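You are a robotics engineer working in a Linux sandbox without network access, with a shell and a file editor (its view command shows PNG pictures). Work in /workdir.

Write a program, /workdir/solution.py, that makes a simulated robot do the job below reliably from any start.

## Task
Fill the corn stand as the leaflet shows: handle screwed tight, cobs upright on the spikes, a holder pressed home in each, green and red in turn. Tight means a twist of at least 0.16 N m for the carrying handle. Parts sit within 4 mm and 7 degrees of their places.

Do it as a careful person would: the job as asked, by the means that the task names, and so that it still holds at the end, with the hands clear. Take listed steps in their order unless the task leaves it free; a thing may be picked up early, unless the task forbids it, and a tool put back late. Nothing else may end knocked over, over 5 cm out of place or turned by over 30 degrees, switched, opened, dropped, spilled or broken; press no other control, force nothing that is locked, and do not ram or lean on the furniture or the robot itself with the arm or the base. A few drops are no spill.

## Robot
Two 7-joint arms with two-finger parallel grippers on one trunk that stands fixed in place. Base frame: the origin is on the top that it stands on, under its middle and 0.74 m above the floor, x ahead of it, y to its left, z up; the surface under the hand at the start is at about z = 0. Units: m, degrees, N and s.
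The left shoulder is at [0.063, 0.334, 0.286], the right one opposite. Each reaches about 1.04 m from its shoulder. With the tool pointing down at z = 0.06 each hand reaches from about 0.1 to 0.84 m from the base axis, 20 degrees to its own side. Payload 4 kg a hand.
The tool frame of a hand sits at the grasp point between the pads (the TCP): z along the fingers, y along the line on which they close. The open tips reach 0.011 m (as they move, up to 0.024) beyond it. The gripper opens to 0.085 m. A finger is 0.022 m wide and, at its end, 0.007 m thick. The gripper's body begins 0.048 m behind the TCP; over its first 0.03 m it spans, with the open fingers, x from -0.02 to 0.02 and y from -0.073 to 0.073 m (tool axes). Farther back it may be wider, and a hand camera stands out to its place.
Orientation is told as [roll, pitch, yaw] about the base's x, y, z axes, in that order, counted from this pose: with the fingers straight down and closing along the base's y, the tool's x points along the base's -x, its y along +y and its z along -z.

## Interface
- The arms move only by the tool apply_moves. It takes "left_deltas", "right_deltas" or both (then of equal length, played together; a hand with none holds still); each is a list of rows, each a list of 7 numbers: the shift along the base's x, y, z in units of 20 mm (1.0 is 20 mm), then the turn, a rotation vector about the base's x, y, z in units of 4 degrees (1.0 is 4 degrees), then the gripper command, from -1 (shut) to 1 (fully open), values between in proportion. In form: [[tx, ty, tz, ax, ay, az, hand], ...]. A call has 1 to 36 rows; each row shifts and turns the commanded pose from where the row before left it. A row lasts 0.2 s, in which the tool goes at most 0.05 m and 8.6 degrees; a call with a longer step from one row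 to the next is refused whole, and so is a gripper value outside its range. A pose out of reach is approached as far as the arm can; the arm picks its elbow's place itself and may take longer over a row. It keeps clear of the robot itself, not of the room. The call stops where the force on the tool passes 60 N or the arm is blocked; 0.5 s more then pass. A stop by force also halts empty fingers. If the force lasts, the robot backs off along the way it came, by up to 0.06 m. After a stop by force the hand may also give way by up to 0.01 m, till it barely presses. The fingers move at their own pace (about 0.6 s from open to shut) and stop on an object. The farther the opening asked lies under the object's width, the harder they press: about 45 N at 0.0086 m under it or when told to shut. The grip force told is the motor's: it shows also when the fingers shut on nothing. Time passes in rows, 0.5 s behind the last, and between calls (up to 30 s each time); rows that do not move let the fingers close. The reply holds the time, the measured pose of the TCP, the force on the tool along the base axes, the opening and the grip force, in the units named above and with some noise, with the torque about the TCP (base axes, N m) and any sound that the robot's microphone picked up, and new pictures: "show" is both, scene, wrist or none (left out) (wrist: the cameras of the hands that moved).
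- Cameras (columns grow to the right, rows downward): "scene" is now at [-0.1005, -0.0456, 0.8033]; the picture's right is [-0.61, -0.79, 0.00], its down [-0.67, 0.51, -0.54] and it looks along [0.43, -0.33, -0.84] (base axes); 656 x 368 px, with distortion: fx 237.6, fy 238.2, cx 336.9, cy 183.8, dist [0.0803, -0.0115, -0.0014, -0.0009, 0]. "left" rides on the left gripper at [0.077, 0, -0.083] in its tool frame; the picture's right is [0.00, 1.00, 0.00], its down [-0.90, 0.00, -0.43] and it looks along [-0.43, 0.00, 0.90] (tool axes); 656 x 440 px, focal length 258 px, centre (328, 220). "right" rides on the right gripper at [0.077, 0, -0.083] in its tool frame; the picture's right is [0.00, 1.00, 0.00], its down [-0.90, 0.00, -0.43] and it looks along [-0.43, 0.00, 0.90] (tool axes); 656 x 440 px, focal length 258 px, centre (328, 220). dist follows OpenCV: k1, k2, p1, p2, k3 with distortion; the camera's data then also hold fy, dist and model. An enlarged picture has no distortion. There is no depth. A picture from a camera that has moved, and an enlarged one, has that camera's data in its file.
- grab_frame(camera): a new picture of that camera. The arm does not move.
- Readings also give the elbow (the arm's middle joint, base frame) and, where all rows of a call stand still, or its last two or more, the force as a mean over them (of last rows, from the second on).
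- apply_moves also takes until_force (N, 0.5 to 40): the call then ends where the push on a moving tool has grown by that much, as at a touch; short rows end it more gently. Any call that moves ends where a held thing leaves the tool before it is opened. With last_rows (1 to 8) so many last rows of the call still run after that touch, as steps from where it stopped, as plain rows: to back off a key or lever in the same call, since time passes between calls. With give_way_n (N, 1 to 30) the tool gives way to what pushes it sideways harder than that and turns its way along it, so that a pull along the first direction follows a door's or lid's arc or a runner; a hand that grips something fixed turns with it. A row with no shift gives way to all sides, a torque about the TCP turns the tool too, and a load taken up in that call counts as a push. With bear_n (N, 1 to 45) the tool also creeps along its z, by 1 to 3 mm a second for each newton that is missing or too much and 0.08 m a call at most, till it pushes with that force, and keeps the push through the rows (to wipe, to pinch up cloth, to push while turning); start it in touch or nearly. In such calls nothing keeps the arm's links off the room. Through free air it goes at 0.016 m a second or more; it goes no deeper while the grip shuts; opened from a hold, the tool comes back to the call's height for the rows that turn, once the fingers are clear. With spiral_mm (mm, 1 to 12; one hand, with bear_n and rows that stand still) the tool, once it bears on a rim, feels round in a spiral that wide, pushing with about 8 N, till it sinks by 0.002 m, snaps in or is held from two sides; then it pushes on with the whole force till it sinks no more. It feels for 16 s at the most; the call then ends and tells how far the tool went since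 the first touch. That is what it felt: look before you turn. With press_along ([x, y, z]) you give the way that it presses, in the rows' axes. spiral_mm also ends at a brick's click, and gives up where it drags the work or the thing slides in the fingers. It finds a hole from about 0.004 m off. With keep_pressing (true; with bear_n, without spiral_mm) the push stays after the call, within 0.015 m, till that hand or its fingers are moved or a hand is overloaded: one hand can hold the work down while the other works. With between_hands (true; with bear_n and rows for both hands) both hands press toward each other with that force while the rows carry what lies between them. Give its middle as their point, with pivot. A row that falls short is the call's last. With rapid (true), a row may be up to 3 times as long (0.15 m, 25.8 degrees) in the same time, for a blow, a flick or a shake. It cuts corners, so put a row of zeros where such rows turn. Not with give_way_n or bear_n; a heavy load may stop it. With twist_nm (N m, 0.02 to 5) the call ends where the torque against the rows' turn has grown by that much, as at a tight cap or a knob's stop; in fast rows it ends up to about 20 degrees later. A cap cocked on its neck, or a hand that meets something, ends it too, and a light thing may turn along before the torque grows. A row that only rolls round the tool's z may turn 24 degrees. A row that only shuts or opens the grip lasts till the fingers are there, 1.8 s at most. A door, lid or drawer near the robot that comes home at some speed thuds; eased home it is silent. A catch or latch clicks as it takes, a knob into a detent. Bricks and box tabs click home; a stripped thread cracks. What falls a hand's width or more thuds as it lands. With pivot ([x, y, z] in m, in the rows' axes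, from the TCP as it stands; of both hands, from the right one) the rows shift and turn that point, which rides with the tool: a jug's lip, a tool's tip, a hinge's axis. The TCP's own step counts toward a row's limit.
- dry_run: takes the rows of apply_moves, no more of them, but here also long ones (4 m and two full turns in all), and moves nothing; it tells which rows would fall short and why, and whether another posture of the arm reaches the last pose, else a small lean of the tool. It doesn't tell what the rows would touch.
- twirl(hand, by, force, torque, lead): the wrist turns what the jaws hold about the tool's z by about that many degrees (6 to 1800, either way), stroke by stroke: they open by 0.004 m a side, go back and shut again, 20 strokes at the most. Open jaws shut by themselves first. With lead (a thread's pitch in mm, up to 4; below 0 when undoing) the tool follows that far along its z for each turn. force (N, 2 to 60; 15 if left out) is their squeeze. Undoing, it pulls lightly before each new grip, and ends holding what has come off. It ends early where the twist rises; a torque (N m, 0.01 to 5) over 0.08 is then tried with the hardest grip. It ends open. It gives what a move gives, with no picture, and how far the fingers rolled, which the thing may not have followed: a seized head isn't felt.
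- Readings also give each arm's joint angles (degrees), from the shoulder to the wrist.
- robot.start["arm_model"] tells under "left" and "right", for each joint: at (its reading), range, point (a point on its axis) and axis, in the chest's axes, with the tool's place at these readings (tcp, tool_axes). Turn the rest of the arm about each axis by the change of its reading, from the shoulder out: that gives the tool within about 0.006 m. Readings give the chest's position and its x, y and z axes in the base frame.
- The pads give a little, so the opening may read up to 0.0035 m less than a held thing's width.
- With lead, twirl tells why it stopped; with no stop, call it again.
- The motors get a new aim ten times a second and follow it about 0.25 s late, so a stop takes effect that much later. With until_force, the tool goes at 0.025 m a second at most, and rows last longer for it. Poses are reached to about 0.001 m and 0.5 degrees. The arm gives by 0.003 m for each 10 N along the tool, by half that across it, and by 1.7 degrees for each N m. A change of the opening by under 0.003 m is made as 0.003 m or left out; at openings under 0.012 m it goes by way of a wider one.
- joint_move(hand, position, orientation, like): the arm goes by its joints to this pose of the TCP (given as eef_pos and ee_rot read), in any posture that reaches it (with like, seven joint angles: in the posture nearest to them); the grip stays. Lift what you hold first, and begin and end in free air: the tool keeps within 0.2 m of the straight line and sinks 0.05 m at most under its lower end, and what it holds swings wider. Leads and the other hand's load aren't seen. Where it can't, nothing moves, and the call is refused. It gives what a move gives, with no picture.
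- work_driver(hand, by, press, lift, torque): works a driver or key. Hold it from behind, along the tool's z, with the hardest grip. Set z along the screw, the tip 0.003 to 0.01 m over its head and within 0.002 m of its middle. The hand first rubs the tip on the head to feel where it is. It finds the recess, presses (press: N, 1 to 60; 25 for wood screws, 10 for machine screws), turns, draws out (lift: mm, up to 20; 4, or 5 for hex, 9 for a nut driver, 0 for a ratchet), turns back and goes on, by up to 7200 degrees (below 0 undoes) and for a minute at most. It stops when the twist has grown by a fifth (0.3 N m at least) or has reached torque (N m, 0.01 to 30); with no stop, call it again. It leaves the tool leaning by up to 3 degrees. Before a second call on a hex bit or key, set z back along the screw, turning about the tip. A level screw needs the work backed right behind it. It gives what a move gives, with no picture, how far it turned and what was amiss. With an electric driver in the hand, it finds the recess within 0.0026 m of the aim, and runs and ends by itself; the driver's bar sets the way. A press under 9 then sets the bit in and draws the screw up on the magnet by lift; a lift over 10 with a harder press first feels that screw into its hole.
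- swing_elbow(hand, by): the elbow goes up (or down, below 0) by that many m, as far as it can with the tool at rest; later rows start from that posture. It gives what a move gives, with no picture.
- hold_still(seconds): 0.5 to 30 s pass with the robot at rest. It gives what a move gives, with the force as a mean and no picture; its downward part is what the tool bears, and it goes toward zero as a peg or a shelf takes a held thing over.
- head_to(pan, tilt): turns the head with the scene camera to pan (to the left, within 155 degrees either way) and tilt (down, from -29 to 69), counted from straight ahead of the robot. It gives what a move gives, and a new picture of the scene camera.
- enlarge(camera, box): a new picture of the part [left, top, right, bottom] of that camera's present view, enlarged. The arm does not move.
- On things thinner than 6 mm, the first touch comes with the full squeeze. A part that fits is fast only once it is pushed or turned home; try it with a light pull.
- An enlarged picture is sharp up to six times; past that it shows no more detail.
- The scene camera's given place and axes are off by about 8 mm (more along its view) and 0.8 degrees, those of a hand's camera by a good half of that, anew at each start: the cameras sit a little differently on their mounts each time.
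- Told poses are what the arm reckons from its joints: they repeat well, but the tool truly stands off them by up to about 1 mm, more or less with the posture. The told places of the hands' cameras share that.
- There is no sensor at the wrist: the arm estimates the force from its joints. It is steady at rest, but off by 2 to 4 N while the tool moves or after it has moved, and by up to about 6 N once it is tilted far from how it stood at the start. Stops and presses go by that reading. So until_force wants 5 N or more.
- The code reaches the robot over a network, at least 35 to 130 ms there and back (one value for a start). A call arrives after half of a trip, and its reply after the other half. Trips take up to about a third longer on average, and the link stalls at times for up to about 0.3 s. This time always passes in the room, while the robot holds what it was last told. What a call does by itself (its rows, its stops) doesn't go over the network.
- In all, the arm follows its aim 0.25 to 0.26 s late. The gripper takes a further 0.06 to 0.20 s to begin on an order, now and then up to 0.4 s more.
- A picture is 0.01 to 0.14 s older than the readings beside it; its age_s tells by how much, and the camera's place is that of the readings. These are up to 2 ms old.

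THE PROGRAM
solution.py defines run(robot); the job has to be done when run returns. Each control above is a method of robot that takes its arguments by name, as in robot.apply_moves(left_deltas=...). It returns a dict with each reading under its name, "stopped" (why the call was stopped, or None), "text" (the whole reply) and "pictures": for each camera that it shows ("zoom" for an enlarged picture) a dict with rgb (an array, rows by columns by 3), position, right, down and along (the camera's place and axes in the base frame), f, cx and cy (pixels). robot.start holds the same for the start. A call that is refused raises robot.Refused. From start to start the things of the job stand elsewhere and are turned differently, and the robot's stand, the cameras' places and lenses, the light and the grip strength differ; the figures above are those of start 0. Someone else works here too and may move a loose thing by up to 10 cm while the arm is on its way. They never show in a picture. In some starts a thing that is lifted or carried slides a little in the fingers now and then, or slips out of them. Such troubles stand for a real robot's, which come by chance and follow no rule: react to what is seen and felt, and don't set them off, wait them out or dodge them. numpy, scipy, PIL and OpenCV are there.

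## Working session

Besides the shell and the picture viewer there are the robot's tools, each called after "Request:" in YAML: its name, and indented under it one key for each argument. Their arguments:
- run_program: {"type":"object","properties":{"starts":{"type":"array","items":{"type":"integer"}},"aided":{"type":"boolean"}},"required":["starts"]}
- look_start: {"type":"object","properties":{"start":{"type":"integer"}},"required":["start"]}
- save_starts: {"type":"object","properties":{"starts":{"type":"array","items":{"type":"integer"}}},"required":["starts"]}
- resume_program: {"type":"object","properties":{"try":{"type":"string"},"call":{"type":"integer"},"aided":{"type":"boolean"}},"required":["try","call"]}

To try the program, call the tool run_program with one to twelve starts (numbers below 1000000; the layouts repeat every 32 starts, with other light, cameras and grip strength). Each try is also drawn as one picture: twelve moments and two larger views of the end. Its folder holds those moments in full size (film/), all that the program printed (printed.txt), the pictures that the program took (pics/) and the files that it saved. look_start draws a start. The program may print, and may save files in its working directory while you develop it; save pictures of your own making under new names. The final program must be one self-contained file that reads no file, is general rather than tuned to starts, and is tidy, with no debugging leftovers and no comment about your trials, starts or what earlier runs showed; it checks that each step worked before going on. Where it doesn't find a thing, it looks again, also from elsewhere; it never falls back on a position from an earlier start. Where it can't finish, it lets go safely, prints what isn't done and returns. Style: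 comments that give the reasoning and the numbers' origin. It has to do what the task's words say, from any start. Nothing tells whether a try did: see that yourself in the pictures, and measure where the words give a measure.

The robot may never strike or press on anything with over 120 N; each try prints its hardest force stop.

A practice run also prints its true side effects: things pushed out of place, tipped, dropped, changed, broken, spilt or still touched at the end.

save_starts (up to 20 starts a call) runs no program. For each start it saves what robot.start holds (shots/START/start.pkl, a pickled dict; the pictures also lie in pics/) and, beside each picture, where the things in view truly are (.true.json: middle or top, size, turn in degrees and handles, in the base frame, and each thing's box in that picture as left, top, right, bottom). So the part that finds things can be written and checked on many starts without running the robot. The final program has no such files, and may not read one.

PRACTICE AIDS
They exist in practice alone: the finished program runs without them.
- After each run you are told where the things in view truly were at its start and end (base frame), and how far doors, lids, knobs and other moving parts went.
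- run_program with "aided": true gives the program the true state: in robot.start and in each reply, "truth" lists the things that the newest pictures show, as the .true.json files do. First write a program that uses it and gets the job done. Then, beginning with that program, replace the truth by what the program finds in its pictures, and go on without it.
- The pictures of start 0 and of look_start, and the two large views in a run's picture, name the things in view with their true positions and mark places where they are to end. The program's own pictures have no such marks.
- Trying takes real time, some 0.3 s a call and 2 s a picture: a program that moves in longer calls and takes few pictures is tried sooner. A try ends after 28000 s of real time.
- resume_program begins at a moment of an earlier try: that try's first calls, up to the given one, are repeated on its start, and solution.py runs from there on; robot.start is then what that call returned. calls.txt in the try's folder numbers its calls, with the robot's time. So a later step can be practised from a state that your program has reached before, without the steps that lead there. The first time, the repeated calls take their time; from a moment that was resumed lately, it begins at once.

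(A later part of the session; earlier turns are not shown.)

Request:
run_program:
  starts: [4104,4107,4105,4108]
  aided: true

```text
start 4104: the program ran to its end; ended at 774 s after 311 calls; force stops 0; side effects: none; picture: runs/054_start4104/film.png
truly, at the start (base frame, m): corn stand middle [0.26, -0.37, 0.02], turned -90.0 degrees; corn cob middle [0.16, -0.063, 0.038], turned -89.0 degrees; corn cob middle [0.161, -0.131, 0.038], turned -49.0 degrees; corn cob middle [0.161, -0.199, 0.038], turned -9.0 degrees; corn cob middle [0.242, -0.063, 0.038], turned 31.0 degrees; corn cob middle [0.243, -0.199, 0.038], turned 71.0 degrees; corn cob middle [0.324, -0.062, 0.038], turned 111.0 degrees; corn cob middle [0.325, -0.13, 0.038], turned 151.0 degrees; corn cob middle [0.325, -0.198, 0.038], turned -169.0 degrees; carrying handle middle [0.32, -0.61, 0.101], turned 90.0 degrees; green corn holder middle [0.06, -0.705, 0.01], turned -168.0 degrees; green corn holder middle [0.414, -0.414, 0.01], turned 154.0 degrees; red corn holder middle [0.354, -0.741, 0.01], turned -35.0 degrees; red corn holder middle [0.04, -0.601, 0.01], turned 163.0 degrees; red corn holder middle [0.406, -0.563, 0.01], turned -65.0 degrees; red corn holder middle [0.304, -0.494, 0.01], turned 147.0 degrees
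truly, at the end (base frame, m): corn stand middle [0.25, -0.368, 0.02], turned -91.0 degrees; corn cob middle [0.306, -0.313, 0.042], turned -124.0 degrees; corn cob middle [0.242, -0.334, 0.042], turned -59.0 degrees; corn cob middle [0.329, -0.369, 0.042], turned -84.0 degrees; corn cob middle [0.194, -0.424, 0.042], turned -9.0 degrees; corn cob middle [0.25, -0.447, 0.042], turned 25.0 degrees; corn cob middle [0.251, -0.29, 0.042], turned -50.0 degrees; corn cob middle [0.195, -0.313, 0.042], turned 131.0 degrees; corn cob middle [0.172, -0.368, 0.042], turned 167.0 degrees; carrying handle middle [0.25, -0.368, 0.093], turned 87.0 degrees; green corn holder middle [0.06, -0.705, 0.01], turned -168.0 degrees; green corn holder middle [0.206, -0.588, 0.033], turned 90.0 degrees; green corn holder middle [0.414, -0.414, 0.01], turned 154.0 degrees; green corn holder middle [0.088, -0.541, 0.01], turned -134.0 degrees; red corn holder middle [0.354, -0.741, 0.01], turned -35.0 degrees; red corn holder middle [0.04, -0.601, 0.01], turned 163.0 degrees
inject ('cob', 0)
Trouble: the cob part slipped out of the fingers
Stopped, as test over. Not done: the last check
t 774 cpu 64 pics 63

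start 4107: the program ran to its end; ended at 1607 s after 748 calls; force stops 0; side effects: none; picture: runs/054_start4107/film.png
truly, at the start (base frame, m): corn stand middle [0.31, -0.57, 0.02], turned -90.0 degrees; corn cob middle [0.245, -0.243, 0.038], turned -88.0 degrees; corn cob middle [0.248, -0.311, 0.038], turned -48.0 degrees; corn cob middle [0.25, -0.379, 0.038], turned -8.0 degrees; corn cob middle [0.327, -0.241, 0.038], turned 32.0 degrees; corn cob middle [0.332, -0.377, 0.038], turned 72.0 degrees; corn cob middle [0.409, -0.238, 0.038], turned 112.0 degrees; corn cob middle [0.411, -0.306, 0.038], turned 152.0 degrees; corn cob middle [0.414, -0.374, 0.038], turned -168.0 degrees; carrying handle middle [0.38, -0.817, 0.101], turned 89.0 degrees; green corn holder middle [0.469, -0.546, 0.01], turned -123.0 degrees; green corn holder middle [0.211, -0.735, 0.01], turned -165.0 degrees; green corn holder middle [0.143, -0.574, 0.01], turned -107.0 degrees; green corn holder middle [0.473, -0.885, 0.01], turned -76.0 degrees; red corn holder middle [0.463, -0.667, 0.01], turned 56.0 degrees; red corn holder middle [0.162, -0.663, 0.01], turned -47.0 degrees
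truly, at the end (base frame, m): corn stand middle [0.31, -0.57, 0.02], turned -90.0 degrees; corn cob middle [0.365, -0.514, 0.042], turned -124.0 degrees; corn cob middle [0.284, -0.546, 0.029], turned -63.0 degrees; corn cob middle [0.389, -0.57, 0.042], turned -23.0 degrees; corn cob middle [0.255, -0.626, 0.042], turned -143.0 degrees; corn cob middle [0.31, -0.648, 0.042], turned 94.0 degrees; corn cob middle [0.254, -0.515, 0.042], turned 68.0 degrees; corn cob middle [0.231, -0.57, 0.042], turned 147.0 degrees; corn cob middle [0.31, -0.491, 0.042], turned -177.0 degrees; carrying handle middle [0.31, -0.57, 0.093], turned 153.0 degrees; green corn holder middle [0.469, -0.546, 0.01], turned -123.0 degrees; green corn holder middle [0.211, -0.735, 0.01], turned -165.0 degrees; green corn holder middle [0.087, -0.716, 0.01], turned -66.0 degrees; green corn holder middle [0.473, -0.885, 0.01], turned -76.0 degrees; red corn holder middle [0.162, -0.663, 0.01], turned -47.0 degrees; red corn holder middle [0.464, -0.722, 0.01], turned -50.0 degrees
Trouble: the fingers shut on nothing
inject ('cob', 7)
Trouble: the cob part slipped out of the fingers
mv 3 2 False; mv 4 2 False; mv 2 2 False; mv 5 2 True; mv 3 2 False; mv 4 2 False; mv 2 2 False; Trouble: found no grasp
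mv 5 1 True; Trouble: found no cob part
mv 3 2 False; mv 4 2 False; mv 2 2 False; mv 5 2 True; mv 5 1 True; Trouble: found no cob part
Trouble: found no cob part
mv 3 2 False; mv 4 2 False; mv 2 2 False; mv 5 2 True; Trouble: the cob part slipped out of the fingers
Trouble: found no cob part
Trouble: the fingers shut on nothing
mv 3 2 False; mv 4 2 False; mv 2 2 False; mv 5 2 True; mv 5 1 True; Trouble: found no cob part
Trouble: found no cob part
Stopped, as a step has failed ten times. Not done: cob part on spike 8, green part on spike 1, red part on spike 2, green part on spike 3, red part on spike 4, green part on spike 5, red part on spike 6, green part on spike 7, red part on spike 8
t 1607 cpu 259 pics 201

start 4105: the program ran to its end; ended at 1413 s after 633 calls; force stops 0; side effects: none; picture: runs/054_start4105/film.png
truly, at the start (base frame, m): corn stand middle [0.31, -0.57, 0.02], turned -90.0 degrees; corn cob middle [0.279, -0.267, 0.038], turned -89.0 degrees; corn cob middle [0.279, -0.335, 0.038], turned -49.0 degrees; corn cob middle [0.28, -0.403, 0.038], turned -9.0 degrees; corn cob middle [0.361, -0.266, 0.038], turned 31.0 degrees; corn cob middle [0.362, -0.402, 0.038], turned 71.0 degrees; corn cob middle [0.443, -0.265, 0.038], turned 111.0 degrees; corn cob middle [0.443, -0.333, 0.038], turned 151.0 degrees; corn cob middle [0.444, -0.401, 0.038], turned -169.0 degrees; carrying handle middle [0.362, -0.798, 0.101], turned 87.0 degrees; green corn holder middle [0.472, -0.757, 0.01], turned -43.0 degrees; green corn holder middle [0.14, -0.96, 0.01], turned -51.0 degrees; green corn holder middle [0.065, -0.678, 0.01], turned -92.0 degrees; green corn holder middle [0.463, -0.865, 0.01], turned -63.0 degrees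; red corn holder middle [0.481, -0.581, 0.01], turned 64.0 degrees; red corn holder middle [0.481, -0.658, 0.01], turned -101.0 degrees
truly, at the end (base frame, m): corn stand middle [0.31, -0.57, 0.02], turned -90.0 degrees; corn cob middle [0.389, -0.57, 0.042], turned -164.0 degrees; corn cob middle [0.366, -0.626, 0.042], turned -65.0 degrees; corn cob middle [0.366, -0.515, 0.042], turned 16.0 degrees; corn cob middle [0.232, -0.571, 0.042], turned 25.0 degrees; corn cob middle [0.311, -0.493, 0.042], turned 31.0 degrees; corn cob middle [0.255, -0.516, 0.042], turned 72.0 degrees; corn cob middle [0.256, -0.626, 0.042], turned -144.0 degrees; corn cob middle [0.311, -0.649, 0.042], turned 176.0 degrees; carrying handle middle [0.31, -0.57, 0.093], turned 143.0 degrees; green corn holder middle [0.472, -0.757, 0.01], turned -43.0 degrees; green corn holder middle [0.232, -0.571, 0.085], turned -110.0 degrees; green corn holder middle [0.389, -0.57, 0.085], turned 68.0 degrees; green corn holder middle [0.311, -0.493, 0.085], turned -7.0 degrees; red corn holder middle [0.481, -0.581, 0.01], turned 64.0 degrees; red corn holder middle [0.256, -0.626, 0.085], turned 81.0 degrees
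inject ('red', 5)
Trouble: the red part slipped out of the fingers
mv 6 2 True; mv 5 2 True; mv 7 2 True; mv 7 1 True; mv 5 1 True; mv 6 1 True; Stopped, as test over. Not done: the last check
t 1413 cpu 187 pics 113

start 4108: the program ran to its end; ended at 2080 s after 908 calls; force stops 0; side effects: none; picture: runs/054_start4108/film.png
truly, at the start (base frame, m): corn stand middle [0.282, -0.373, 0.02], turned -90.0 degrees; corn cob middle [0.276, -0.06, 0.038], turned -88.0 degrees; corn cob middle [0.278, -0.128, 0.038], turned -48.0 degrees; corn cob middle [0.28, -0.196, 0.038], turned -8.0 degrees; corn cob middle [0.358, -0.057, 0.038], turned 32.0 degrees; corn cob middle [0.362, -0.193, 0.038], turned 72.0 degrees; corn cob middle [0.44, -0.055, 0.038], turned 112.0 degrees; corn cob middle [0.442, -0.123, 0.038], turned 152.0 degrees; corn cob middle [0.444, -0.191, 0.038], turned -168.0 degrees; carrying handle middle [0.37, -0.61, 0.101], turned 90.0 degrees; green corn holder middle [0.325, -0.754, 0.01], turned 5.0 degrees; green corn holder middle [0.152, -0.738, 0.01], turned 152.0 degrees; green corn holder middle [0.455, -0.545, 0.01], turned 129.0 degrees; green corn holder middle [0.489, -0.714, 0.01], turned -45.0 degrees; red corn holder middle [0.442, -0.413, 0.01], turned 171.0 degrees; red corn holder middle [0.451, -0.629, 0.01], turned -164.0 degrees
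truly, at the end (base frame, m): corn stand middle [0.282, -0.373, 0.02], turned -90.0 degrees; corn cob middle [0.203, -0.372, 0.042], turned 54.0 degrees; corn cob middle [0.359, -0.374, 0.042], turned -143.0 degrees; corn cob middle [0.336, -0.429, 0.042], turned -79.0 degrees; corn cob middle [0.281, -0.295, 0.042], turned -23.0 degrees; corn cob middle [0.281, -0.45, 0.042], turned 41.0 degrees; corn cob middle [0.226, -0.429, 0.042], turned -75.0 degrees; corn cob middle [0.226, -0.317, 0.042], turned -42.0 degrees; corn cob middle [0.336, -0.317, 0.042], turned 87.0 degrees; carrying handle middle [0.282, -0.373, 0.093], turned 152.0 degrees; green corn holder middle [0.359, -0.374, 0.085], turned -62.0 degrees; green corn holder middle [0.203, -0.372, 0.085], turned 66.0 degrees; green corn holder middle [0.281, -0.45, 0.085], turned -108.0 degrees; green corn holder middle [0.281, -0.295, 0.085], turned 109.0 degrees; red corn holder middle [0.226, -0.317, 0.085], turned 97.0 degrees; red corn holder middle [0.258, -0.372, 0.018], turned -2.0 degrees
Trouble: the fingers shut on nothing
inject ('red', 3)
Trouble: the red part slipped out of the fingers
mv 4 2 True; mv 5 2 False; mv 3 2 False; mv 6 2 True; mv 5 2 True; mv 3 2 False; Trouble: found no grasp
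mv 3 2 False; Trouble: found no grasp
mv 3 2 False; Trouble: found no grasp
mv 3 2 False; Trouble: found no grasp
mv 3 2 False; Trouble: found no grasp
mv 5 1 True; mv 6 1 True; mv 4 1 True; Stopped, as test over. Not done: the last check
t 2080 cpu 208 pics 200
```

```bash
cd /workdir && ls && ls runs | tail -20 && wc -l src/*.py && cat src/a_head.py
```

```text
dev
mk.sh
pics
runs
shots
solution.py
src
start0
stats.py
051_start3036
051_start3037
051_start3038
051_start3039
052_start4001
052_start4004
052_start4007
052_start4010
052_start4013
052_start4016
052_start4018
052_start4022
053_start4100
053_start4101
053_start4102
053_start4103
054_start4104
054_start4105
054_start4107
054_start4108
   292 src/a_head.py
   219 src/b_arm.py
   255 src/c_camera.py
   411 src/d_room.py
   376 src/e_plan.py
   657 src/f_job.py
  2210 total
"""Fill the corn stand: screw in the handle, set eight cobs on the spikes, press a holder into each.

The right arm does all the work, seen through its own hand camera; the left one is parked.

1. Survey the top, calibrate the hand camera on the stand's spikes, and map the parts and what
   the arm must keep off (walls, leaflets, tray, block).
2. Move each part in the same way: look, plan grasp and seat together, look again from just over
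   it, lift, measure how it sits in the fingers and where the seat is, press it in, look at the
   result. A part that is lost or has moved is searched for and taken again.
3. Holders lie on their sides. They are taken with the hand leaning one way and pressed in with
   it leaning the other way; one that lies awkwardly is first laid down on a free spot.

Units are m, degrees and N. A pose is a 4 x 4 matrix in the base frame.
"""
import itertools
from collections import namedtuple
from contextlib import suppress
from dataclasses import dataclass, replace
from functools import cached_property, lru_cache

import cv2
import numpy as np
from scipy import ndimage
from scipy.optimize import differential_evolution, least_squares
from scipy.spatial.transform import Rotation

# ---------------------------------------------------------------------------------------------
# The kit. Its sizes are measured in enlarged pictures. Each part is a body of revolution, given
# as (radius, height over its foot); a holder's foot is the underside of its flange.
# ---------------------------------------------------------------------------------------------
HOLDER_SHAPE = ((0.0108, 0.0), (0.0108, 0.003), (0.0066, 0.005), (0.0078, 0.012),
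                (0.0078, 0.029), (0.0035, 0.0343))
SHAPES = {
    "handle": ((0.011, 0.0), (0.011, 0.013), (0.006, 0.019), (0.006, 0.113), (0.009, 0.113),
               (0.0157, 0.121), (0.0157, 0.146), (0.009, 0.153)),
    "cob": ((0.0225, 0.0), (0.0198, 0.0667), (0.0122, 0.068)),
    "green": HOLDER_SHAPE,
    "red": HOLDER_SHAPE,
}
COLOURS = ("green", "red")
CORE_RADIUS, COB_HEIGHT = SHAPES["cob"][-1]     # the core is the pale disc round a cob's bore
PIN_LENGTH = 0.016
PLATE_TOP, RIM_INSIDE = 0.008, 0.1072
SPIKE_RING, SPIKE_TOP = 0.078, 0.039
HUB_TOP, THREAD_PITCH_MM = 0.016, 1.25          # the handle is screwed down onto the hub
BLOCK_PEG = np.array([0.055, 0.0, 0.024])       # the handle waits on it; from the block's middle
PEG_WIDTH = 0.008
BLOCK_HOLES = np.array([(x, 0.045 * y, 0.024) for x in (-0.01, -0.06) for y in np.arange(-1.5, 2)])
BELLY = {"handle": 0.1335, "cob": 0.034, "green": 0.017, "red": 0.017}  # middle of the body
LYING_SLOPE = {"handle": 2.0, "cob": -2.0, "green": -7.0, "red": -7.0}   # from foot to top

# The larger things are rectangles of these half sizes, grown by a radius, with the heights of
# their edges and floors. A leaflet stands at 60 degrees, hence its slant.
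Form = namedtuple("Form", "half radius height floor slant", defaults=[0.0])
FORMS = {
    "stand": Form((0.0, 0.0), 0.110, 0.014, PLATE_TOP),
    "tray": Form((0.110, 0.082), 0.025, 0.014, 0.004),
    "block": Form((0.085, 0.095), 0.0, 0.024, 0.024),
    "leaflet": Form((0.001, 0.210), 0.0, 0.260, 0.0, slant=0.577),
}

EX, EY, UP = np.eye(3)
STILL = np.zeros(3)
TOOL_DOWN = np.diag([-1.0, 1.0, -1.0])      # the tool's axes at roll = pitch = yaw = 0


class Trouble(Exception):
    """A step did not work; the caller looks again and retries."""


class Rethink(Trouble):
    """A closer look has spoilt the plan, but nothing was touched and the map is sound."""


def needed(result, what):
    if not result:
        raise Trouble("found no " + what)
    return result


# ---------------------------------------------------------------------------------------------
# Geometry
# ---------------------------------------------------------------------------------------------
def norm(v):
    return np.linalg.norm(v, axis=-1)


def unit(v):
    return v / np.maximum(norm(v), 1e-12)[..., None]


def heading(degrees):
    a = np.radians(degrees)
    return np.stack([np.cos(a), np.sin(a), np.zeros_like(a)], axis=-1)


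def bearing(v):
    return np.degrees(np.arctan2(v[..., 1], v[..., 0]))


def wrap(degrees, period=360.0):
    return (degrees + period / 2) % period - period / 2


def angle_between(a, b):
    return np.degrees(np.arccos(np.clip(a @ b, -1.0, 1.0)))


def turn(axis, degrees):
    return cv2.Rodrigues(np.asarray(axis, float) * np.radians(degrees))[0]


def at_height(point, z):
    return np.array([point[0], point[1], z])


def make_pose(rotation, position):
    pose = np.eye(4)
    pose[:3, :3], pose[:3, 3] = rotation, position
    return pose


def turn_about(point, rotation, shift):
    """The motion that turns things about a point and shifts them."""
    return make_pose(rotation, point + shift - rotation @ point)


def transform(pose, points):
    return points @ pose[:3, :3].T + pose[:3, 3]


def shifted(pose, offset):
    return make_pose(pose[:3, :3], pose[:3, 3] + offset)


def difference(a, b):
    """The shift and the rotation vector (degrees) that lead from pose a to pose b."""
    rotation = Rotation.from_matrix(b[:3, :3] @ a[:3, :3].T)
    return b[:3, 3] - a[:3, 3], rotation.as_rotvec(degrees=True)


def leaning(camera_side, lean=0.0):
    """Tool axes with the camera toward that bearing and the fingers swung up toward it by lean."""
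    return turn(UP, camera_side + 180.0) @ turn(EY, lean) @ TOOL_DOWN


def square_to(axis):
    """Two directions that are square to an axis and to each other."""
    u = unit(np.cross(axis, EX if abs(axis[0]) < 0.7 else EY))
    return np.array([u, np.cross(axis, u)])


def rings(shape, foot, axis, count=24):
    """Points round each circle of a body of revolution: (circles, count, 3)."""
    spokes = heading(np.arange(count) * 360.0 / count)[:, :2] @ square_to(axis)
    return np.array([foot + height * axis + radius * spokes for radius, height in shape])


@dataclass(eq=False)
class Part:
    kind: str
    foot: np.ndarray
    axis: np.ndarray            # from the foot to the top
    match: float = 0.0          # how well its outline fitted the picture, 0 to 1
    examined: bool = False      # whether it was seen from close by, and from several sides

    @property
    def shape(self):
        return SHAPES[self.kind]

    @property
    def top(self):
        return self.foot + self.shape[-1][1] * self.axis

    @property
    def middle(self):
        return (self.foot + self.top) / 2

    @property
    def belly(self):
        return self.foot + BELLY[self.kind] * self.axis

    @property
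    def lowest(self):
        return self.surface()[..., 2].min()

    @property
    def nose(self):
        """The end that meets the seat first."""
        return self.foot - (PIN_LENGTH if self.kind in COLOURS else 0.0) * self.axis

    @property
    def radius(self):
        return max(radius for radius, _ in self.shape)

    @property
    def upright(self):
        return self.axis[2] > 0.8

    def moved(self, pose):
        return replace(self, foot=transform(pose, self.foot), axis=pose[:3, :3] @ self.axis)

    def either_way(self):
        """The part and, if it lies, the one turned end for end that may be mistaken for it."""
        turned = self.moved(turn_about(self.belly, turn(UP, 180), np.zeros(3)))
        return [self] if self.upright else [self, turned]

    def surface(self):
        return rings(self.shape, self.foot, self.axis)

    def points(self):
        radii, heights = np.transpose(self.shape)
        levels = np.linspace(0.0, heights[-1], 8)
        shape = zip(np.interp(levels, heights, radii), levels)
        return np.vstack([rings(shape, self.foot, self.axis, 12).reshape(-1, 3), self.nose])

    def prism(self):
        span = self.top - self.nose
        height = max(self.top[2], self.foot[2]) + self.radius * norm(self.axis[:2])
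        return prism((self.top + self.nose) / 2, height, self.radius,
                     (norm(span[:2]) / 2, 0.0), bearing(span))


@dataclass(eq=False)
class Slab:
    """The stand, the cobs' tray, the handle's block or a leaflet."""
    kind: str
    pose: np.ndarray
    match: float = 0.0

    @property
    def middle(self):
        return self.pose[:3, 3]

    def moved(self, pose):
        return replace(self, pose=pose @ self.pose)

    def surface(self):
        form = FORMS[self.kind]
        spokes = heading(np.arange(1.5, 360.0, 3.0))
        edge = np.sign(spokes) * (*form.half, 0.0) + form.radius * spokes
        return transform(self.pose, np.array([edge, edge + form.height * (UP + form.slant * EX)]))

    def prisms(self):
        """Its floor, and its rim of 4 mm."""
        form, yaw = FORMS[self.kind], bearing(self.pose[:3, 0])
        return [prism(self.middle, form.floor, form.radius, form.half, yaw),
                prism(self.middle, form.height, form.radius, form.half, yaw, wall=0.004)]

    def covers(self, point):
        return footprint_distance(self.prisms()[0], point).item() < 0


def resting(kind, point, floor, direction=None):
    """A part on a floor with its belly over a point: upright, or lying toward a direction."""
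    if direction is None:
        return Part(kind, at_height(point, floor), UP)
    axis = turn(np.cross(heading(direction), UP), LYING_SLOPE[kind]) @ heading(direction)
    return Part(kind, at_height(point - BELLY[kind] * axis, floor + SHAPES[kind][0][0]), axis)


# An obstacle that stands on the top: a rectangle grown by a radius, up to a height. It leans along
# its first axis by slant for each unit of height, and is hollow behind its wall.
Prism = namedtuple("Prism", "x y cos sin half_u half_v radius slant wall height")


def prism(centre, height, radius=0.0, half=(0.0, 0.0), yaw=0.0, slant=0.0, wall=np.inf):
    return Prism(*centre[:2], *heading(yaw)[:2], *half, radius, slant, wall, height)


def footprint_distance(prisms, points):
    """Signed level distance of each point from each prism's outline: (prisms, points)."""
    x, y, cos, sin, half_u, half_v, radius, slant, wall, _ = np.atleast_2d(prisms).T[:, :, None]
    px, py, pz = np.reshape(points, (-1, 3)).T
    u = np.abs((px - x) * cos + (py - y) * sin - slant * pz) - half_u
    v = np.abs((py - y) * cos - (px - x) * sin) - half_v
    outside = corner_distance(u, v) - radius
    return np.maximum(outside, -outside - wall)


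def prism_distance(prisms, points):
    """Signed distance of each point from each prism: (prisms, points)."""
    above = np.reshape(points, (-1, 3))[:, 2] - np.atleast_2d(prisms)[:, -1:]
    return corner_distance(footprint_distance(prisms, points), above)


def corner_distance(u, v):
    """Signed distance from the quadrant in which u and v are both negative."""
    outside = np.sqrt(np.maximum(u, 0) ** 2 + np.maximum(v, 0) ** 2)
    return outside + np.minimum(np.maximum(u, v), 0)
```

```bash
cd /workdir && cat src/f_job.py
```

```text
# ---------------------------------------------------------------------------------------------
# The job
# ---------------------------------------------------------------------------------------------
HANDLE_SEAT = ("handle", 0)
COB_SEATS = [("cob", spike) for spike in range(8)]
HOLDER_SEATS = [(COLOURS[spike % 2], spike) for spike in range(8)]
ALL_SEATS = [HANDLE_SEAT, *COB_SEATS, *HOLDER_SEATS]

EMPTY = 0.008       # an opening under half the width of the thinnest part
TOUCH = 9.0         # N: about twice the error of the force reading while the tool moves
TWIST = 0.26        # N m: the 0.16 asked for, with room for the error of that reading
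# N, rising till a snap is heard: push fits take up to 45, but too much only slides the pads.
PUSHES = {"handle": [6], "cob": [20], "green": range(15, 46, 6), "red": range(15, 46, 6)}
# A part that is stopped higher over its place than this has missed the bore: the stud, the spike
# and the pin stand 11, 31 and 16 mm high.
MISSED = {"handle": 0.008, "cob": 0.028, "green": 0.013, "red": 0.013}


def around(thing, margin):
    """Points that frame a thing with a level margin."""
    return np.array([thing.surface() + margin * way for way in (EX, EY, -EX, -EY)])


class Job:
    def __init__(self, robot):
        self.robot = robot
        self.arm = Arm(robot, "right")
        self.kinematics = Kinematics(robot.start)
        self.room = Room(self.kinematics.shoulder)
        self.planner = Planner(self.kinematics, self.room)
        self.camera = Camera()
        self.first_view = self.view_of(robot.start["pictures"]["right"])
        self.calibrated = False
        self.fast = set()       # the seats whose parts were made fast and then seen there
        self.held = None        # the part in the fingers, in the tool frame
        self.origin = None      # that part as it was before it was taken
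        self.grasp = None       # and the stop at which it was
        self.unloaded = 0.0     # what the upward force read in free air before the last descent

    # ---- Moving ------------------------------------------------------------------------------
    def check_hold(self, stopped=None):
        if self.held and ("left the tool" in (stopped or "") or self.arm.opening < EMPTY):
            kind, self.held = self.held.kind, None
            raise Trouble(f"the {kind} part slipped out of the fingers")

    def check_arrival(self, stopped, within=0.004):
        self.check_hold(stopped)
        if stopped or norm(difference(self.arm.aim, self.arm.pose)[0]) > within:
            self.arm.aim = self.arm.pose
            raise Trouble(stopped or "the arm fell short")

    def is_over(self, stop, rise=RISE):
        """Whether only a small correction is left to the pose over a stop."""
        shift, _ = difference(self.arm.aim, shifted(stop.pose, rise * UP))
        return norm(shift) < 0.02 and np.abs(stop.posture - self.arm.joints).max() < 20

    def swing(self, start, posture, goal=None):
        """Go from one posture to the next by the joints; goal is the exact pose, if needed."""
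        goal = self.kinematics.forward(posture)[0] if goal is None else goal
        try:
            self.check_arrival(self.arm.swing(goal, posture), 0.02)
        except self.robot.Refused:
            # It may refuse to pass the straight wrist. That stretch is narrowed down to a line.
            if np.abs(posture - start).max() < 12:
                self.check_arrival(self.arm.line(goal, 0.015), 0.02)
            else:
                self.swing(start, (start + posture) / 2)
                self.swing((start + posture) / 2, posture, goal)

    def travel(self, stop, rise=RISE):
        """Go to the pose over a stop."""
        goal, start = shifted(stop.pose, rise * UP), self.arm.joints
        if self.is_over(stop, rise):
            return self.check_arrival(self.arm.line(goal))
        for posture in self.planner.route(start, stop.posture, self.arm.opening, self.held)[:-1]:
            self.swing(start, posture)
            start = posture
        self.swing(start, stop.posture, goal)
        self.check_arrival(None)

    def lower(self, goal):
        """Go down to a pose, slowly at the end; gives how far over it a touch ended the move."""
        def touches():
            # The force reading can jump in free air, but hardly twice at one height or thrice.
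            return len(stops) > 2 or len(stops) == 2 and stops[0] - stops[1] < 0.003

        stops, self.unloaded = [], self.arm.force[2]
        for pose, step in ((shifted(goal, 0.02 * UP), 0.005), (goal, 0.002)):
            while pose[2, 3] < self.arm.aim[2, 3] and not touches():
                stopped = self.arm.line(pose, step, until_force=TOUCH)
                self.check_hold(stopped)
                if stopped:
                    stops.append(self.arm.pose[2, 3])
        return self.arm.pose[2, 3] - goal[2, 3]

    def rise(self, height=RISE):
        self.check_arrival(self.arm.line(shifted(self.arm.aim, height * UP), 0.012), 0.02)

    def press(self, forces):
        """Push straight down with these forces, then ease off till the hand barely presses."""
        for force in forces:
            if not self.arm.snapped:
                self.arm.rows(STILL, STILL, 6, bear_n=force, press_along=[0, 0, -1])
        for _ in range(5):
            load = self.arm.force[2] - self.unloaded
            if load < 6:
                break
            # The arm gives by 0.15 to 0.3 mm for each newton, so this never turns into a pull.
            self.arm.rows(0.00015 * load * UP, STILL, 2)
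        self.arm.aim = self.arm.pose

    def let_go(self, opening):
        self.held = None
        self.arm.grip(opening)
        self.rise()

    def park_left_arm(self):
        """Fold the left arm over its own base, above everything on the top and out of the way."""
        left = Arm(self.robot, "left")
        base = self.kinematics.shoulder * [1, -1, 0]
        rotation, position = left.aim[:3, :3], left.aim[:3, 3]
        swung = turn(UP, 20 - bearing(position - base)) @ rotation
        for goal in (make_pose(rotation, at_height(position, 0.38)),
                     make_pose(swung, at_height(base + 0.36 * heading(20), 0.38))):
            if left.line(goal, 0.045) or norm(difference(goal, left.pose)[0]) > 0.05:
                raise Trouble("the left arm is not out of the way")

    # ---- Looking -----------------------------------------------------------------------------
    def view_of(self, picture):
        return View(self.camera, picture, self.arm.pose, self.arm.opening)

    def look(self, points=None):
        """A picture of the hand camera: whole, or enlarged to these points."""
        if points is None:
            return self.view_of(self.robot.grab_frame(camera="right")["pictures"]["right"])
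        # The camera rides on the tool, so any earlier view tells where in the picture a point is.
        first = self.first_view
        pixels = first.project(transform(first.tool @ np.linalg.inv(self.arm.pose),
                                         points.reshape(-1, 3)))
        box = np.clip([pixels.min(axis=0) - 12, pixels.max(axis=0) + 12], 0, first.size[::-1])
        reply = self.robot.enlarge(camera="right", box=box.astype(int).ravel().tolist())
        return self.view_of(reply["pictures"]["zoom"])

    def survey(self):
        """Pictures of the whole top from an arc over it; each repeat is from other places."""
        self.arm.grip(FULLY_OPEN)
        repeat = self.planner.failures
        sides = np.array([50, 20, -10, -40, -65, -90]) + 11 * (repeat % 2)
        radius = (0.46, 0.46, 0.54, 0.36)[repeat % 4]
        places = list(zip(sides, itertools.cycle((10, 25))))
        views = []
        for side, lean in places[::1 if self.arm.joints[0] > -20 else -1]:
            rotation = leaning(side, lean)
            eye = at_height(self.kinematics.shoulder + radius * heading(side), 0.5)
            place = Stop(make_pose(rotation, eye - rotation @ CAMERA_AT), FULLY_OPEN, 0.0)
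            stop = self.planner.choose([place], self.room.obstacles(), HANGING, 0.0)
            if stop:
                self.travel(stop, 0.0)
                views.append(self.look())
        return views

    def map_room(self):
        """Find everything anew. The first time, the camera has to be calibrated for it."""
        views = self.survey()
        if not self.calibrated:
            self.camera.balance(views)
            self.room.map_furniture(views)
            self.room.loose = [self.room.waiting_handle()]      # it stands high enough to be hit
            self.calibrate_camera(views)
        self.room.map_furniture(views)
        self.inspect_stand()
        self.room.loose = []
        for kind in SHAPES:
            self.map_parts(views, kind)

    def map_parts(self, views, kind):
        """Map as many loose parts of a kind as there are empty seats for them."""
        count = sum(seat[0] == kind and seat not in self.room.filled for seat in ALL_SEATS)
        candidates = self.room.find(views, kind)[:count + 3] if count else []
        while count and candidates:
            part = candidates.pop(0)
            if part.match < SURE or kind == "handle" and not part.upright:
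                part = self.examine(part)
            if seen(part) and self.room.admits(views, part, self.room.loose):
                self.room.add(part)
                count -= 1

    def calibrate_camera(self, survey):
        """View the stand from all round; near views tell the camera's place, far ones its turn."""
        stand, close = self.room.stand, []
        outward = bearing(stand.middle - self.kinematics.shoulder)
        for side, slant, nearest in ((-110, 15, 0.26), (-50, -10, 0.26), (0, 20, 0.38),
                                     (50, -10, 0.26), (110, 15, 0.26)):
            sides = outward + side + np.array([0, -15, 15])
            stops = (self.planner.viewpoint(stand.middle, self.arm.joints, None, sides, slant,
                                            nearest + more) for more in (0.0, 0.05, 0.1, 0.15))
            stop = next(filter(None, stops), None)
            if stop:
                self.travel(stop, 0.0)
                close.append(self.look(stand.surface()))
        farthest = max(needed(close, "view of the stand"), key=lambda view: view.eye[2])
        local = fit([farthest], stand, 0.03, shifts=(EX, EY, UP))
        yaw = wrap(bearing(self.room.align_stand(farthest, local).pose[:3, 0]), 45)
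        stand = replace(stand, pose=make_pose(turn(UP, yaw), stand.middle))
        # The second round finds the spikes that the first one took for hidden by the fingers.
        for _ in range(2):
            self.camera.mount, stand, miss = calibrate(
                close + self.room.showing(survey, stand.middle), stand)
            for view in close + survey:
                view.forget()
        if miss > 0.0008:
            self.camera.mount = np.eye(4)
            raise Trouble("the views of the stand disagree")
        self.room.slabs["stand"], self.calibrated = stand, True

    def inspect_stand(self):
        """Measure the stand from straight above; gives that view."""
        for _ in range(3):
            stand = self.room.stand
            stop = self.planner.viewpoint(stand.middle, self.arm.joints, self.held)
            self.travel(needed(stop, "view of the stand"), 0.0)
            view = self.look(around(stand, 0.015))
            if self.room.measure_stand(view):
                return view
            self.room.place_slab([self.look()], "stand")
        raise Trouble("the stand doesn't show")

    def review(self, *seats, within=0.003):
        """Look whether seats are filled, and map them so; gives the empty ones."""
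        others = [seat for seat in self.room.filled if seat not in seats]
        self.room.filled = others + list(seats)     # till that is known, the arm keeps off them
        view = self.inspect_stand()
        empty = [seat for seat in seats if not self.room.shows_filled(view, seat, within)]
        self.room.filled = others + [seat for seat in seats if seat not in empty]
        return empty

    def look_again(self, part):
        """Measure a loose part from just over it."""
        view = self.look(around(part, 0.02))
        if part.kind == "handle" and part.upright:
            # Its knob has the block's colour from here, so this view only tells that it is there.
            found = replace(part, match=fit([view], part, 0.002).match)
        elif part.examined:
            found = best_fit([view], [part], 0.004)
        else:
            found = best_fit([view], part.either_way(), 0.009)
        if not part.examined and (found.match < SURE or self.planner.failures > 1):
            found = self.examine(part)
        if not seen(found):
            raise Trouble(f"the {part.kind} part is not where it was seen")
        self.room.loose.remove(part)
        self.room.add(found)
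        return found

    def measure_held(self, hanging=False):
        """See how the part sits in the fingers.

        It can slide and swivel only along the pads; hanging from them untouched, it can only sink.
        """
        part = self.held.moved(self.arm.pose)
        view = self.look(around(part, 0.012))
        across = view.tool[:3, 1]
        # One view hardly tells distance, so it is fitted along one line only. A long part that was
        # taken upright slides along its axis; the others are seen nearly from their tops.
        slide = unit(np.cross(across, part.middle - view.eye))
        if self.origin.upright and part.kind not in COLOURS:
            slide = part.axis
        pads = transform(view.tool, (tip_reach(view.opening) - 0.015) * UP)
        found = fit([view], part, 0.009, [slide], [] if hanging else [across], pivot=pads)
        # Unless it has slid, where it was gripped tells its place better than this one view does.
        moved = part.nose - found.nose
        if seen(found) and (moved[2] if hanging else norm(moved)) > 0.002:
            self.held = found.moved(np.linalg.inv(view.tool))

    def stand_in_place(self):
        """Whether the stand shows where it is mapped, as far as it can be seen from here."""
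        pairs = self.room.landmarks(self.look(around(self.room.stand, 0.03)))
        return np.sum(norm(pairs[:, 0] - pairs[:, 1]) < 0.0025) > len(pairs) / 2

    def examine(self, part):
        """Measure a doubtful part in enlarged pictures from three sides; it may be propped up."""
        views = []
        for way in (0, 120, 240):
            # To the picture's left and right, neither its edge nor the fingers cut the part off.
            stop = self.planner.viewpoint(part.middle - 0.09 * heading(way), self.arm.joints, None,
                                          way + np.array([-120, -90, -60, 60, 90, 120]))
            if stop:
                self.travel(stop, 0.0)
                views.append(self.look(around(part, 0.03)))
        views = self.room.showing(views, part.middle, self.room.filled)
< truncated lines 291-341 >
        self.rise()

    def put_down(self, stop):
        self.travel(stop)
        self.lower(stop.pose)
        self.let_go(stop.opening)

    def plan_shifting(self, part):
        return self.planner.shifting(part, self.arm.joints)

    def plan_rolling(self, part):
        return self.planner.rolling(part, self.arm.joints)

    def shift(self, part):
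        """Put a part on a free spot: upright if it can stand there, else lying."""
        def plan_upright(part):
            return self.planner.take(part, spot, self.arm.joints)

        spot = needed(self.room.free_spots(part), "free spot")[0]
        if part.kind not in COLOURS and plan_upright(part):
            self.pick(part, plan_upright)
            self.carry_over(spot)
            self.measure_held(self.origin.upright)
            self.put_down(self.carry_over(spot))
            self.room.loose.append(resting(part.kind, spot, 0.0))
        else:
            self.pick(part, self.plan_shifting)
            stop = self.planner.lay_down(self.origin, self.grasp, self.arm.joints)
            self.put_down(needed(stop, "free spot"))
            laid = self.origin.moved(stop.pose @ np.linalg.inv(self.grasp.pose))
            direction = None if laid.upright else bearing(laid.axis)
            self.room.loose.append(resting(part.kind, laid.belly, 0.0, direction))

    def fetch(self, seat):
        """Take up the handiest part for a seat, by way of a free spot where that is safer."""
        def plan(part):
            if part.upright or kind != "handle":
                return self.planner.take(part, self.room.seated(seat).foot, self.arm.joints)

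        def cheapest(parts, plan):
            return min(((cost_of(plan(part)), part) for part in parts), key=lambda pair: pair[0],
                       default=(np.inf, None))

        kind, least = seat[0], self.planner.difficulty(seat)
        for shifts in range(6):
            parts = needed([part for part in self.room.loose if part.kind == kind], kind + " part")
            direct, part = cheapest(parts, plan)
            if direct <= least + DETOUR or shifts and direct < np.inf or shifts == 5:
                break
            detour, other = cheapest(parts, self.plan_shifting)
            if direct == detour == np.inf:      # all are hemmed in, so a neighbour has to go
                detour, other = cheapest(self.room.neighbours(parts), self.plan_shifting)
            elif direct <= least + DETOUR + detour:
                break
            if detour < np.inf:
                self.shift(other)
            else:
                self.roll_free(cheapest(parts, self.plan_rolling)[1])
        self.pick(part, plan)
        self.check_width(kind)

    def check_width(self, kind):
        if abs(self.arm.opening - WIDTH[kind]) > 0.004:
            raise Trouble(f"the {kind} part sits askew in the fingers")

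    def carry_over(self, foot):
        """Bring the held part upright over a place; gives the hand's stop for setting it there."""
        stop = self.planner.set_down(self.held, foot, self.arm.joints, self.room.obstacles())
        self.travel(needed(stop, "way to set the part down"))
        return stop

    def insert(self, seat):
        """Carry the held part over its seat and lower it into the mouth; gives the hand's stop."""
        def go_over():
            return self.carry_over(self.room.seated(seat).foot)

        kind = seat[0]
        for attempt in range(3):
            stop = go_over()
            if attempt or not self.stand_in_place():
                self.inspect_stand()
                stop = go_over()
            # A cob that was taken from above finds its spike without this, from 5 mm off.
            hanging = not attempt and kind not in COLOURS and self.origin.upright
            if not (hanging and kind == "cob"):
                self.measure_held(hanging)
                stop = go_over()
            if self.lower(stop.pose) < MISSED[kind]:
                self.held = None
                return stop
            self.rise(stop.pose[2, 3] + RISE - self.arm.aim[2, 3])
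        raise Trouble(f"the {kind} part doesn't go into its seat")

    def move_cob(self, spike, spot=None):
        """Set a spike's cob aside or, given no spot, back; gives whether it could be got at.

        One that has its holder is carried by that.
        """
        room, seat = self.room, COB_SEATS[spike]
        stack = [layer for layer in (seat, HOLDER_SEATS[spike]) if layer in room.filled]
        others = [other for other in room.filled if other not in stack]
        cob, top = room.seated(seat), room.seated(stack[-1])
        way = (room.spike_foot(spike) if spot is None else spot) - cob.foot
        self.grasp = self.planner.take(top, top.foot + way, self.arm.joints, others)
        if not self.grasp:
            return False
        self.arm.grip(self.grasp.opening)
        self.travel(self.grasp)
        room.filled = others
        room.aside.pop(spike, None)
        self.take_hold(self.grasp)
        self.origin, self.held = cob, cob.moved(np.linalg.inv(self.arm.pose))
        self.rise()
        if spot is None:
            self.arm.snapped = False
            stop = self.insert(seat)
            self.press(PUSHES["cob"])
            self.let_go(stop.opening)
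        else:
            self.put_down(self.carry_over(spot))
            room.aside[spike] = spot
        if spot is None and self.review(stack[-1]):
            raise Trouble("a cob doesn't show back on its spike")
        room.filled = others + stack
        return True

    def screw_tight(self):
        """Turn the handle till the twist is there. Its thread is about four turns long."""
        for _ in range(5):
            self.arm.reading = self.robot.twirl(hand="right", by=720, force=30, torque=TWIST,
                                                lead=THREAD_PITCH_MM)
            self.arm.aim, self.arm.jaws = self.arm.pose, self.arm.opening
            if "torque asked" in self.arm.reading["text"]:
                return
            if self.arm.opening < EMPTY:
                break
        raise Trouble("the handle doesn't get tight")

    # ---- The steps ---------------------------------------------------------------------------
    def fill(self, seat):
        """Bring a part of the right kind into a seat, make it fast, and see that it is there."""
        kind, again = seat[0], seat in self.room.filled
        self.arm.snapped = False
        if again:
            # An attempt that was broken off has left the part there, but maybe 12 mm proud.
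            self.room.filled.remove(seat)
            part = self.room.seated(seat).moved(shifted(np.eye(4), 0.006 * UP))
            stop = self.planner.choose(seating_grasps(part), self.room.obstacles(), self.arm.joints)
            self.arm.grip(needed(stop, "grasp").opening)
            self.take_hold(stop)
            self.check_width(kind)
        else:
            for part in list(self.room.loose):
                if self.planner.hems_in(seat, part):
                    self.shift(part)
            self.fetch(seat)
            stop = self.insert(seat)
        self.press(PUSHES[kind])
        if kind == "handle":
            self.screw_tight()
        self.let_go(stop.opening)
        if kind in COLOURS and not (self.arm.snapped or again):
            raise Trouble(f"the {kind} holder didn't snap home")
        if self.review(seat):
            raise Trouble(f"the {kind} part doesn't show in its seat")
        self.fast.add(seat)

    def free_holders(self, home):
        """Work loose the holders that are stuck in the block, which a plain lift would take along.

        Each little lift draws the pin out by about 3 mm, and leads the block toward its home.
        """
        def plan(part):
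            # The block may shift under the holder, so the fingers open wide.
            grasps = [grasp._replace(opening=0.04) for grasp in seating_grasps(part)]
            return part.upright and self.planner.choose(grasps, self.room.obstacles(part),
                                                        self.arm.joints)

        for _ in HOLDER_SEATS:
            part = next(filter(self.room.is_stuck, self.room.loose), None)
            if not part:
                return
            place = transform(home @ np.linalg.inv(self.room.slabs["block"].pose), part.foot)
            for _ in range(5):
                part, grasp = self.approach(part, plan)
                self.take_hold(grasp)
                self.arm.line(shifted(self.arm.aim, at_height(place - part.foot, 0.004)), 0.001)
                self.arm.rows(STILL, STILL, 8)
                self.let_go(grasp.opening)
            self.map_room()
        raise Trouble("a holder doesn't come out of the block")

    def return_block(self, home):
        """If the block has left its home, drag it back by the peg on which the handle waited."""
        def astray():
            shift, spin = difference(self.room.slabs["block"].pose, home)
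            return max(norm(shift) / 0.05, norm(spin) / 30)     # as a share of what the task allows

        if astray() < 0.5:
            return
        block = self.room.slabs["block"].pose
        tips = transform(block, BLOCK_PEG) + 0.003 * UP
        grasps = [Stop(pinch(leaning(side), tips, PEG_WIDTH, 0.0), 0.025, 0.0, PEG_WIDTH)
                  for side in range(0, 360, 30)]
        grasp = needed(self.planner.choose(grasps, self.room.obstacles(), HANGING), "grasp")
        self.arm.grip(grasp.opening)
        self.take_hold(grasp)
        # The peg turns in the pads, so the block follows like a cart with its axle at the back. It
        # ends straighter if that is first drawn as near to its home as it gets.
        ahead = block[:3, 0] * (transform(home - block, -0.09 * EX) @ block[:3, 0])
        for goal in (shifted(grasp.pose, ahead), home @ np.linalg.inv(block) @ grasp.pose):
            self.arm.line(goal, 0.001, until_force=2 * TOUCH)
        self.let_go(grasp.opening)
        self.map_room()
        if astray() > 1:
            print("Not done: the handle's block is not back in its place.")

    def lost(self):
        """The seats that were filled once, but whose parts have gone astray since."""
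        return [seat for seat in ALL_SEATS if seat in self.fast and seat not in self.room.filled]

    def clear_stand(self):
        """Get out what has fallen among the cobs; the nearest of them are set aside meanwhile."""
        def make_room(part):
            spot = needed(room.free_spots(), "free spot")[0]
            spikes = sorted(range(8), key=lambda spike: norm(room.spike_foot(spike) - part.belly))
            return any(self.move_cob(spike, spot) for spike in spikes[:4]
                       if room.topmost()[spike] != "spike")

        room = self.room
        for seat in set(self.lost()) & set(COB_SEATS):
            self.fill(seat)
            self.review(*self.lost())       # its holder is still in it
        for _ in range(8):
            part = next((part for part in room.loose if room.stand.covers(part.belly)), None)
            grasp = part and self.plan_shifting(part)
            if not part or grasp and not room.aside:
                break
            # The more cobs are out of the way, the less there is to gain by moving one more.
            if cost_of(grasp) > DETOUR * (2 + len(room.aside)) and make_room(part):
                self.map_room()
            elif grasp:
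                self.shift(part)
            else:
                self.roll_free(part)
        for spike in reversed(list(room.aside)):
            needed(self.move_cob(spike), "way to put a cob back")

    def back_off(self):
        """Get the hand clear and empty; what it still holds goes back where it was taken."""
        if not self.held:
            self.arm.grip(max(self.arm.jaws, min(self.arm.opening + 0.008, FULLY_OPEN)))
        self.arm.line(shifted(self.arm.aim, np.clip(0.3 - self.arm.aim[2, 3], 0, RISE) * UP), 0.012)
        if self.held and self.arm.opening > EMPTY:
            upright = self.origin.upright and self.planner.set_down(
                self.held, self.origin.foot, self.arm.joints, self.room.obstacles(self.origin))
            self.put_down(upright or self.grasp)
        self.held = None

    def persist(self, step, *seats):
        """Do a step; after any trouble, back off, look anew from other places and try again."""
        disturbed = False
        for self.planner.failures in range(10):
            try:
                if disturbed:
                    self.back_off()
                    if self.calibrated:     # a part that stands proud shows beside its place
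                        self.review(*seats, *self.lost(), within=0.006)
                if disturbed or not self.calibrated:
                    self.map_room()
                self.clear_stand()
                return step(*seats)
            except (Trouble, self.robot.Refused) as trouble:
                print("Trouble:", trouble)
                disturbed = not isinstance(trouble, Rethink)
        raise Trouble("a step has failed ten times")

    def work(self):
        self.park_left_arm()
        self.persist(self.fill, HANDLE_SEAT)
        # A stuck holder is freed now, since one that falls among the cobs is out of reach.
        home = self.room.slabs["block"].pose
        self.persist(lambda: self.free_holders(home))
        self.persist(lambda: self.return_block(home))
        for seats in (COB_SEATS, HOLDER_SEATS):
            for seat in self.planner.order(seats):
                self.persist(self.fill, seat)
        # A holder that shows in its place vouches for the cob under it.
        for seat in self.review(HANDLE_SEAT, *HOLDER_SEATS):
            self.fast.remove(seat)
            self.persist(self.fill, seat)

    def undone(self):
        aside = [seats[spike] for seats in (COB_SEATS, HOLDER_SEATS) for spike in self.room.aside]
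        return [seat for seat in ALL_SEATS if seat not in self.fast or seat in aside + self.lost()]

    def give_up(self):
        """End with the hand empty and clear; a part that can't go back is set down where it is."""
        with suppress(Trouble, self.robot.Refused):
            self.back_off()
        with suppress(Trouble, self.robot.Refused):
            if self.held:
                self.lower(shifted(self.arm.aim, -self.held.moved(self.arm.aim).lowest * UP))
                self.let_go(min(self.arm.opening + 0.01, FULLY_OPEN))


def run(robot):
    job = Job(robot)
    try:
        job.work()
        print("Done: the handle is tight, and all cobs and holders show in their places.")
    except Exception as trouble:        # whatever it was, the hand has to end empty and clear
        job.give_up()
        missing = [kind if kind == "handle" else f"{kind} part on spike {spike + 1}"
                   for kind, spike in job.undone()]
        print(f"Stopped, as {trouble}. Not done:", ", ".join(missing) or "the last check")
```

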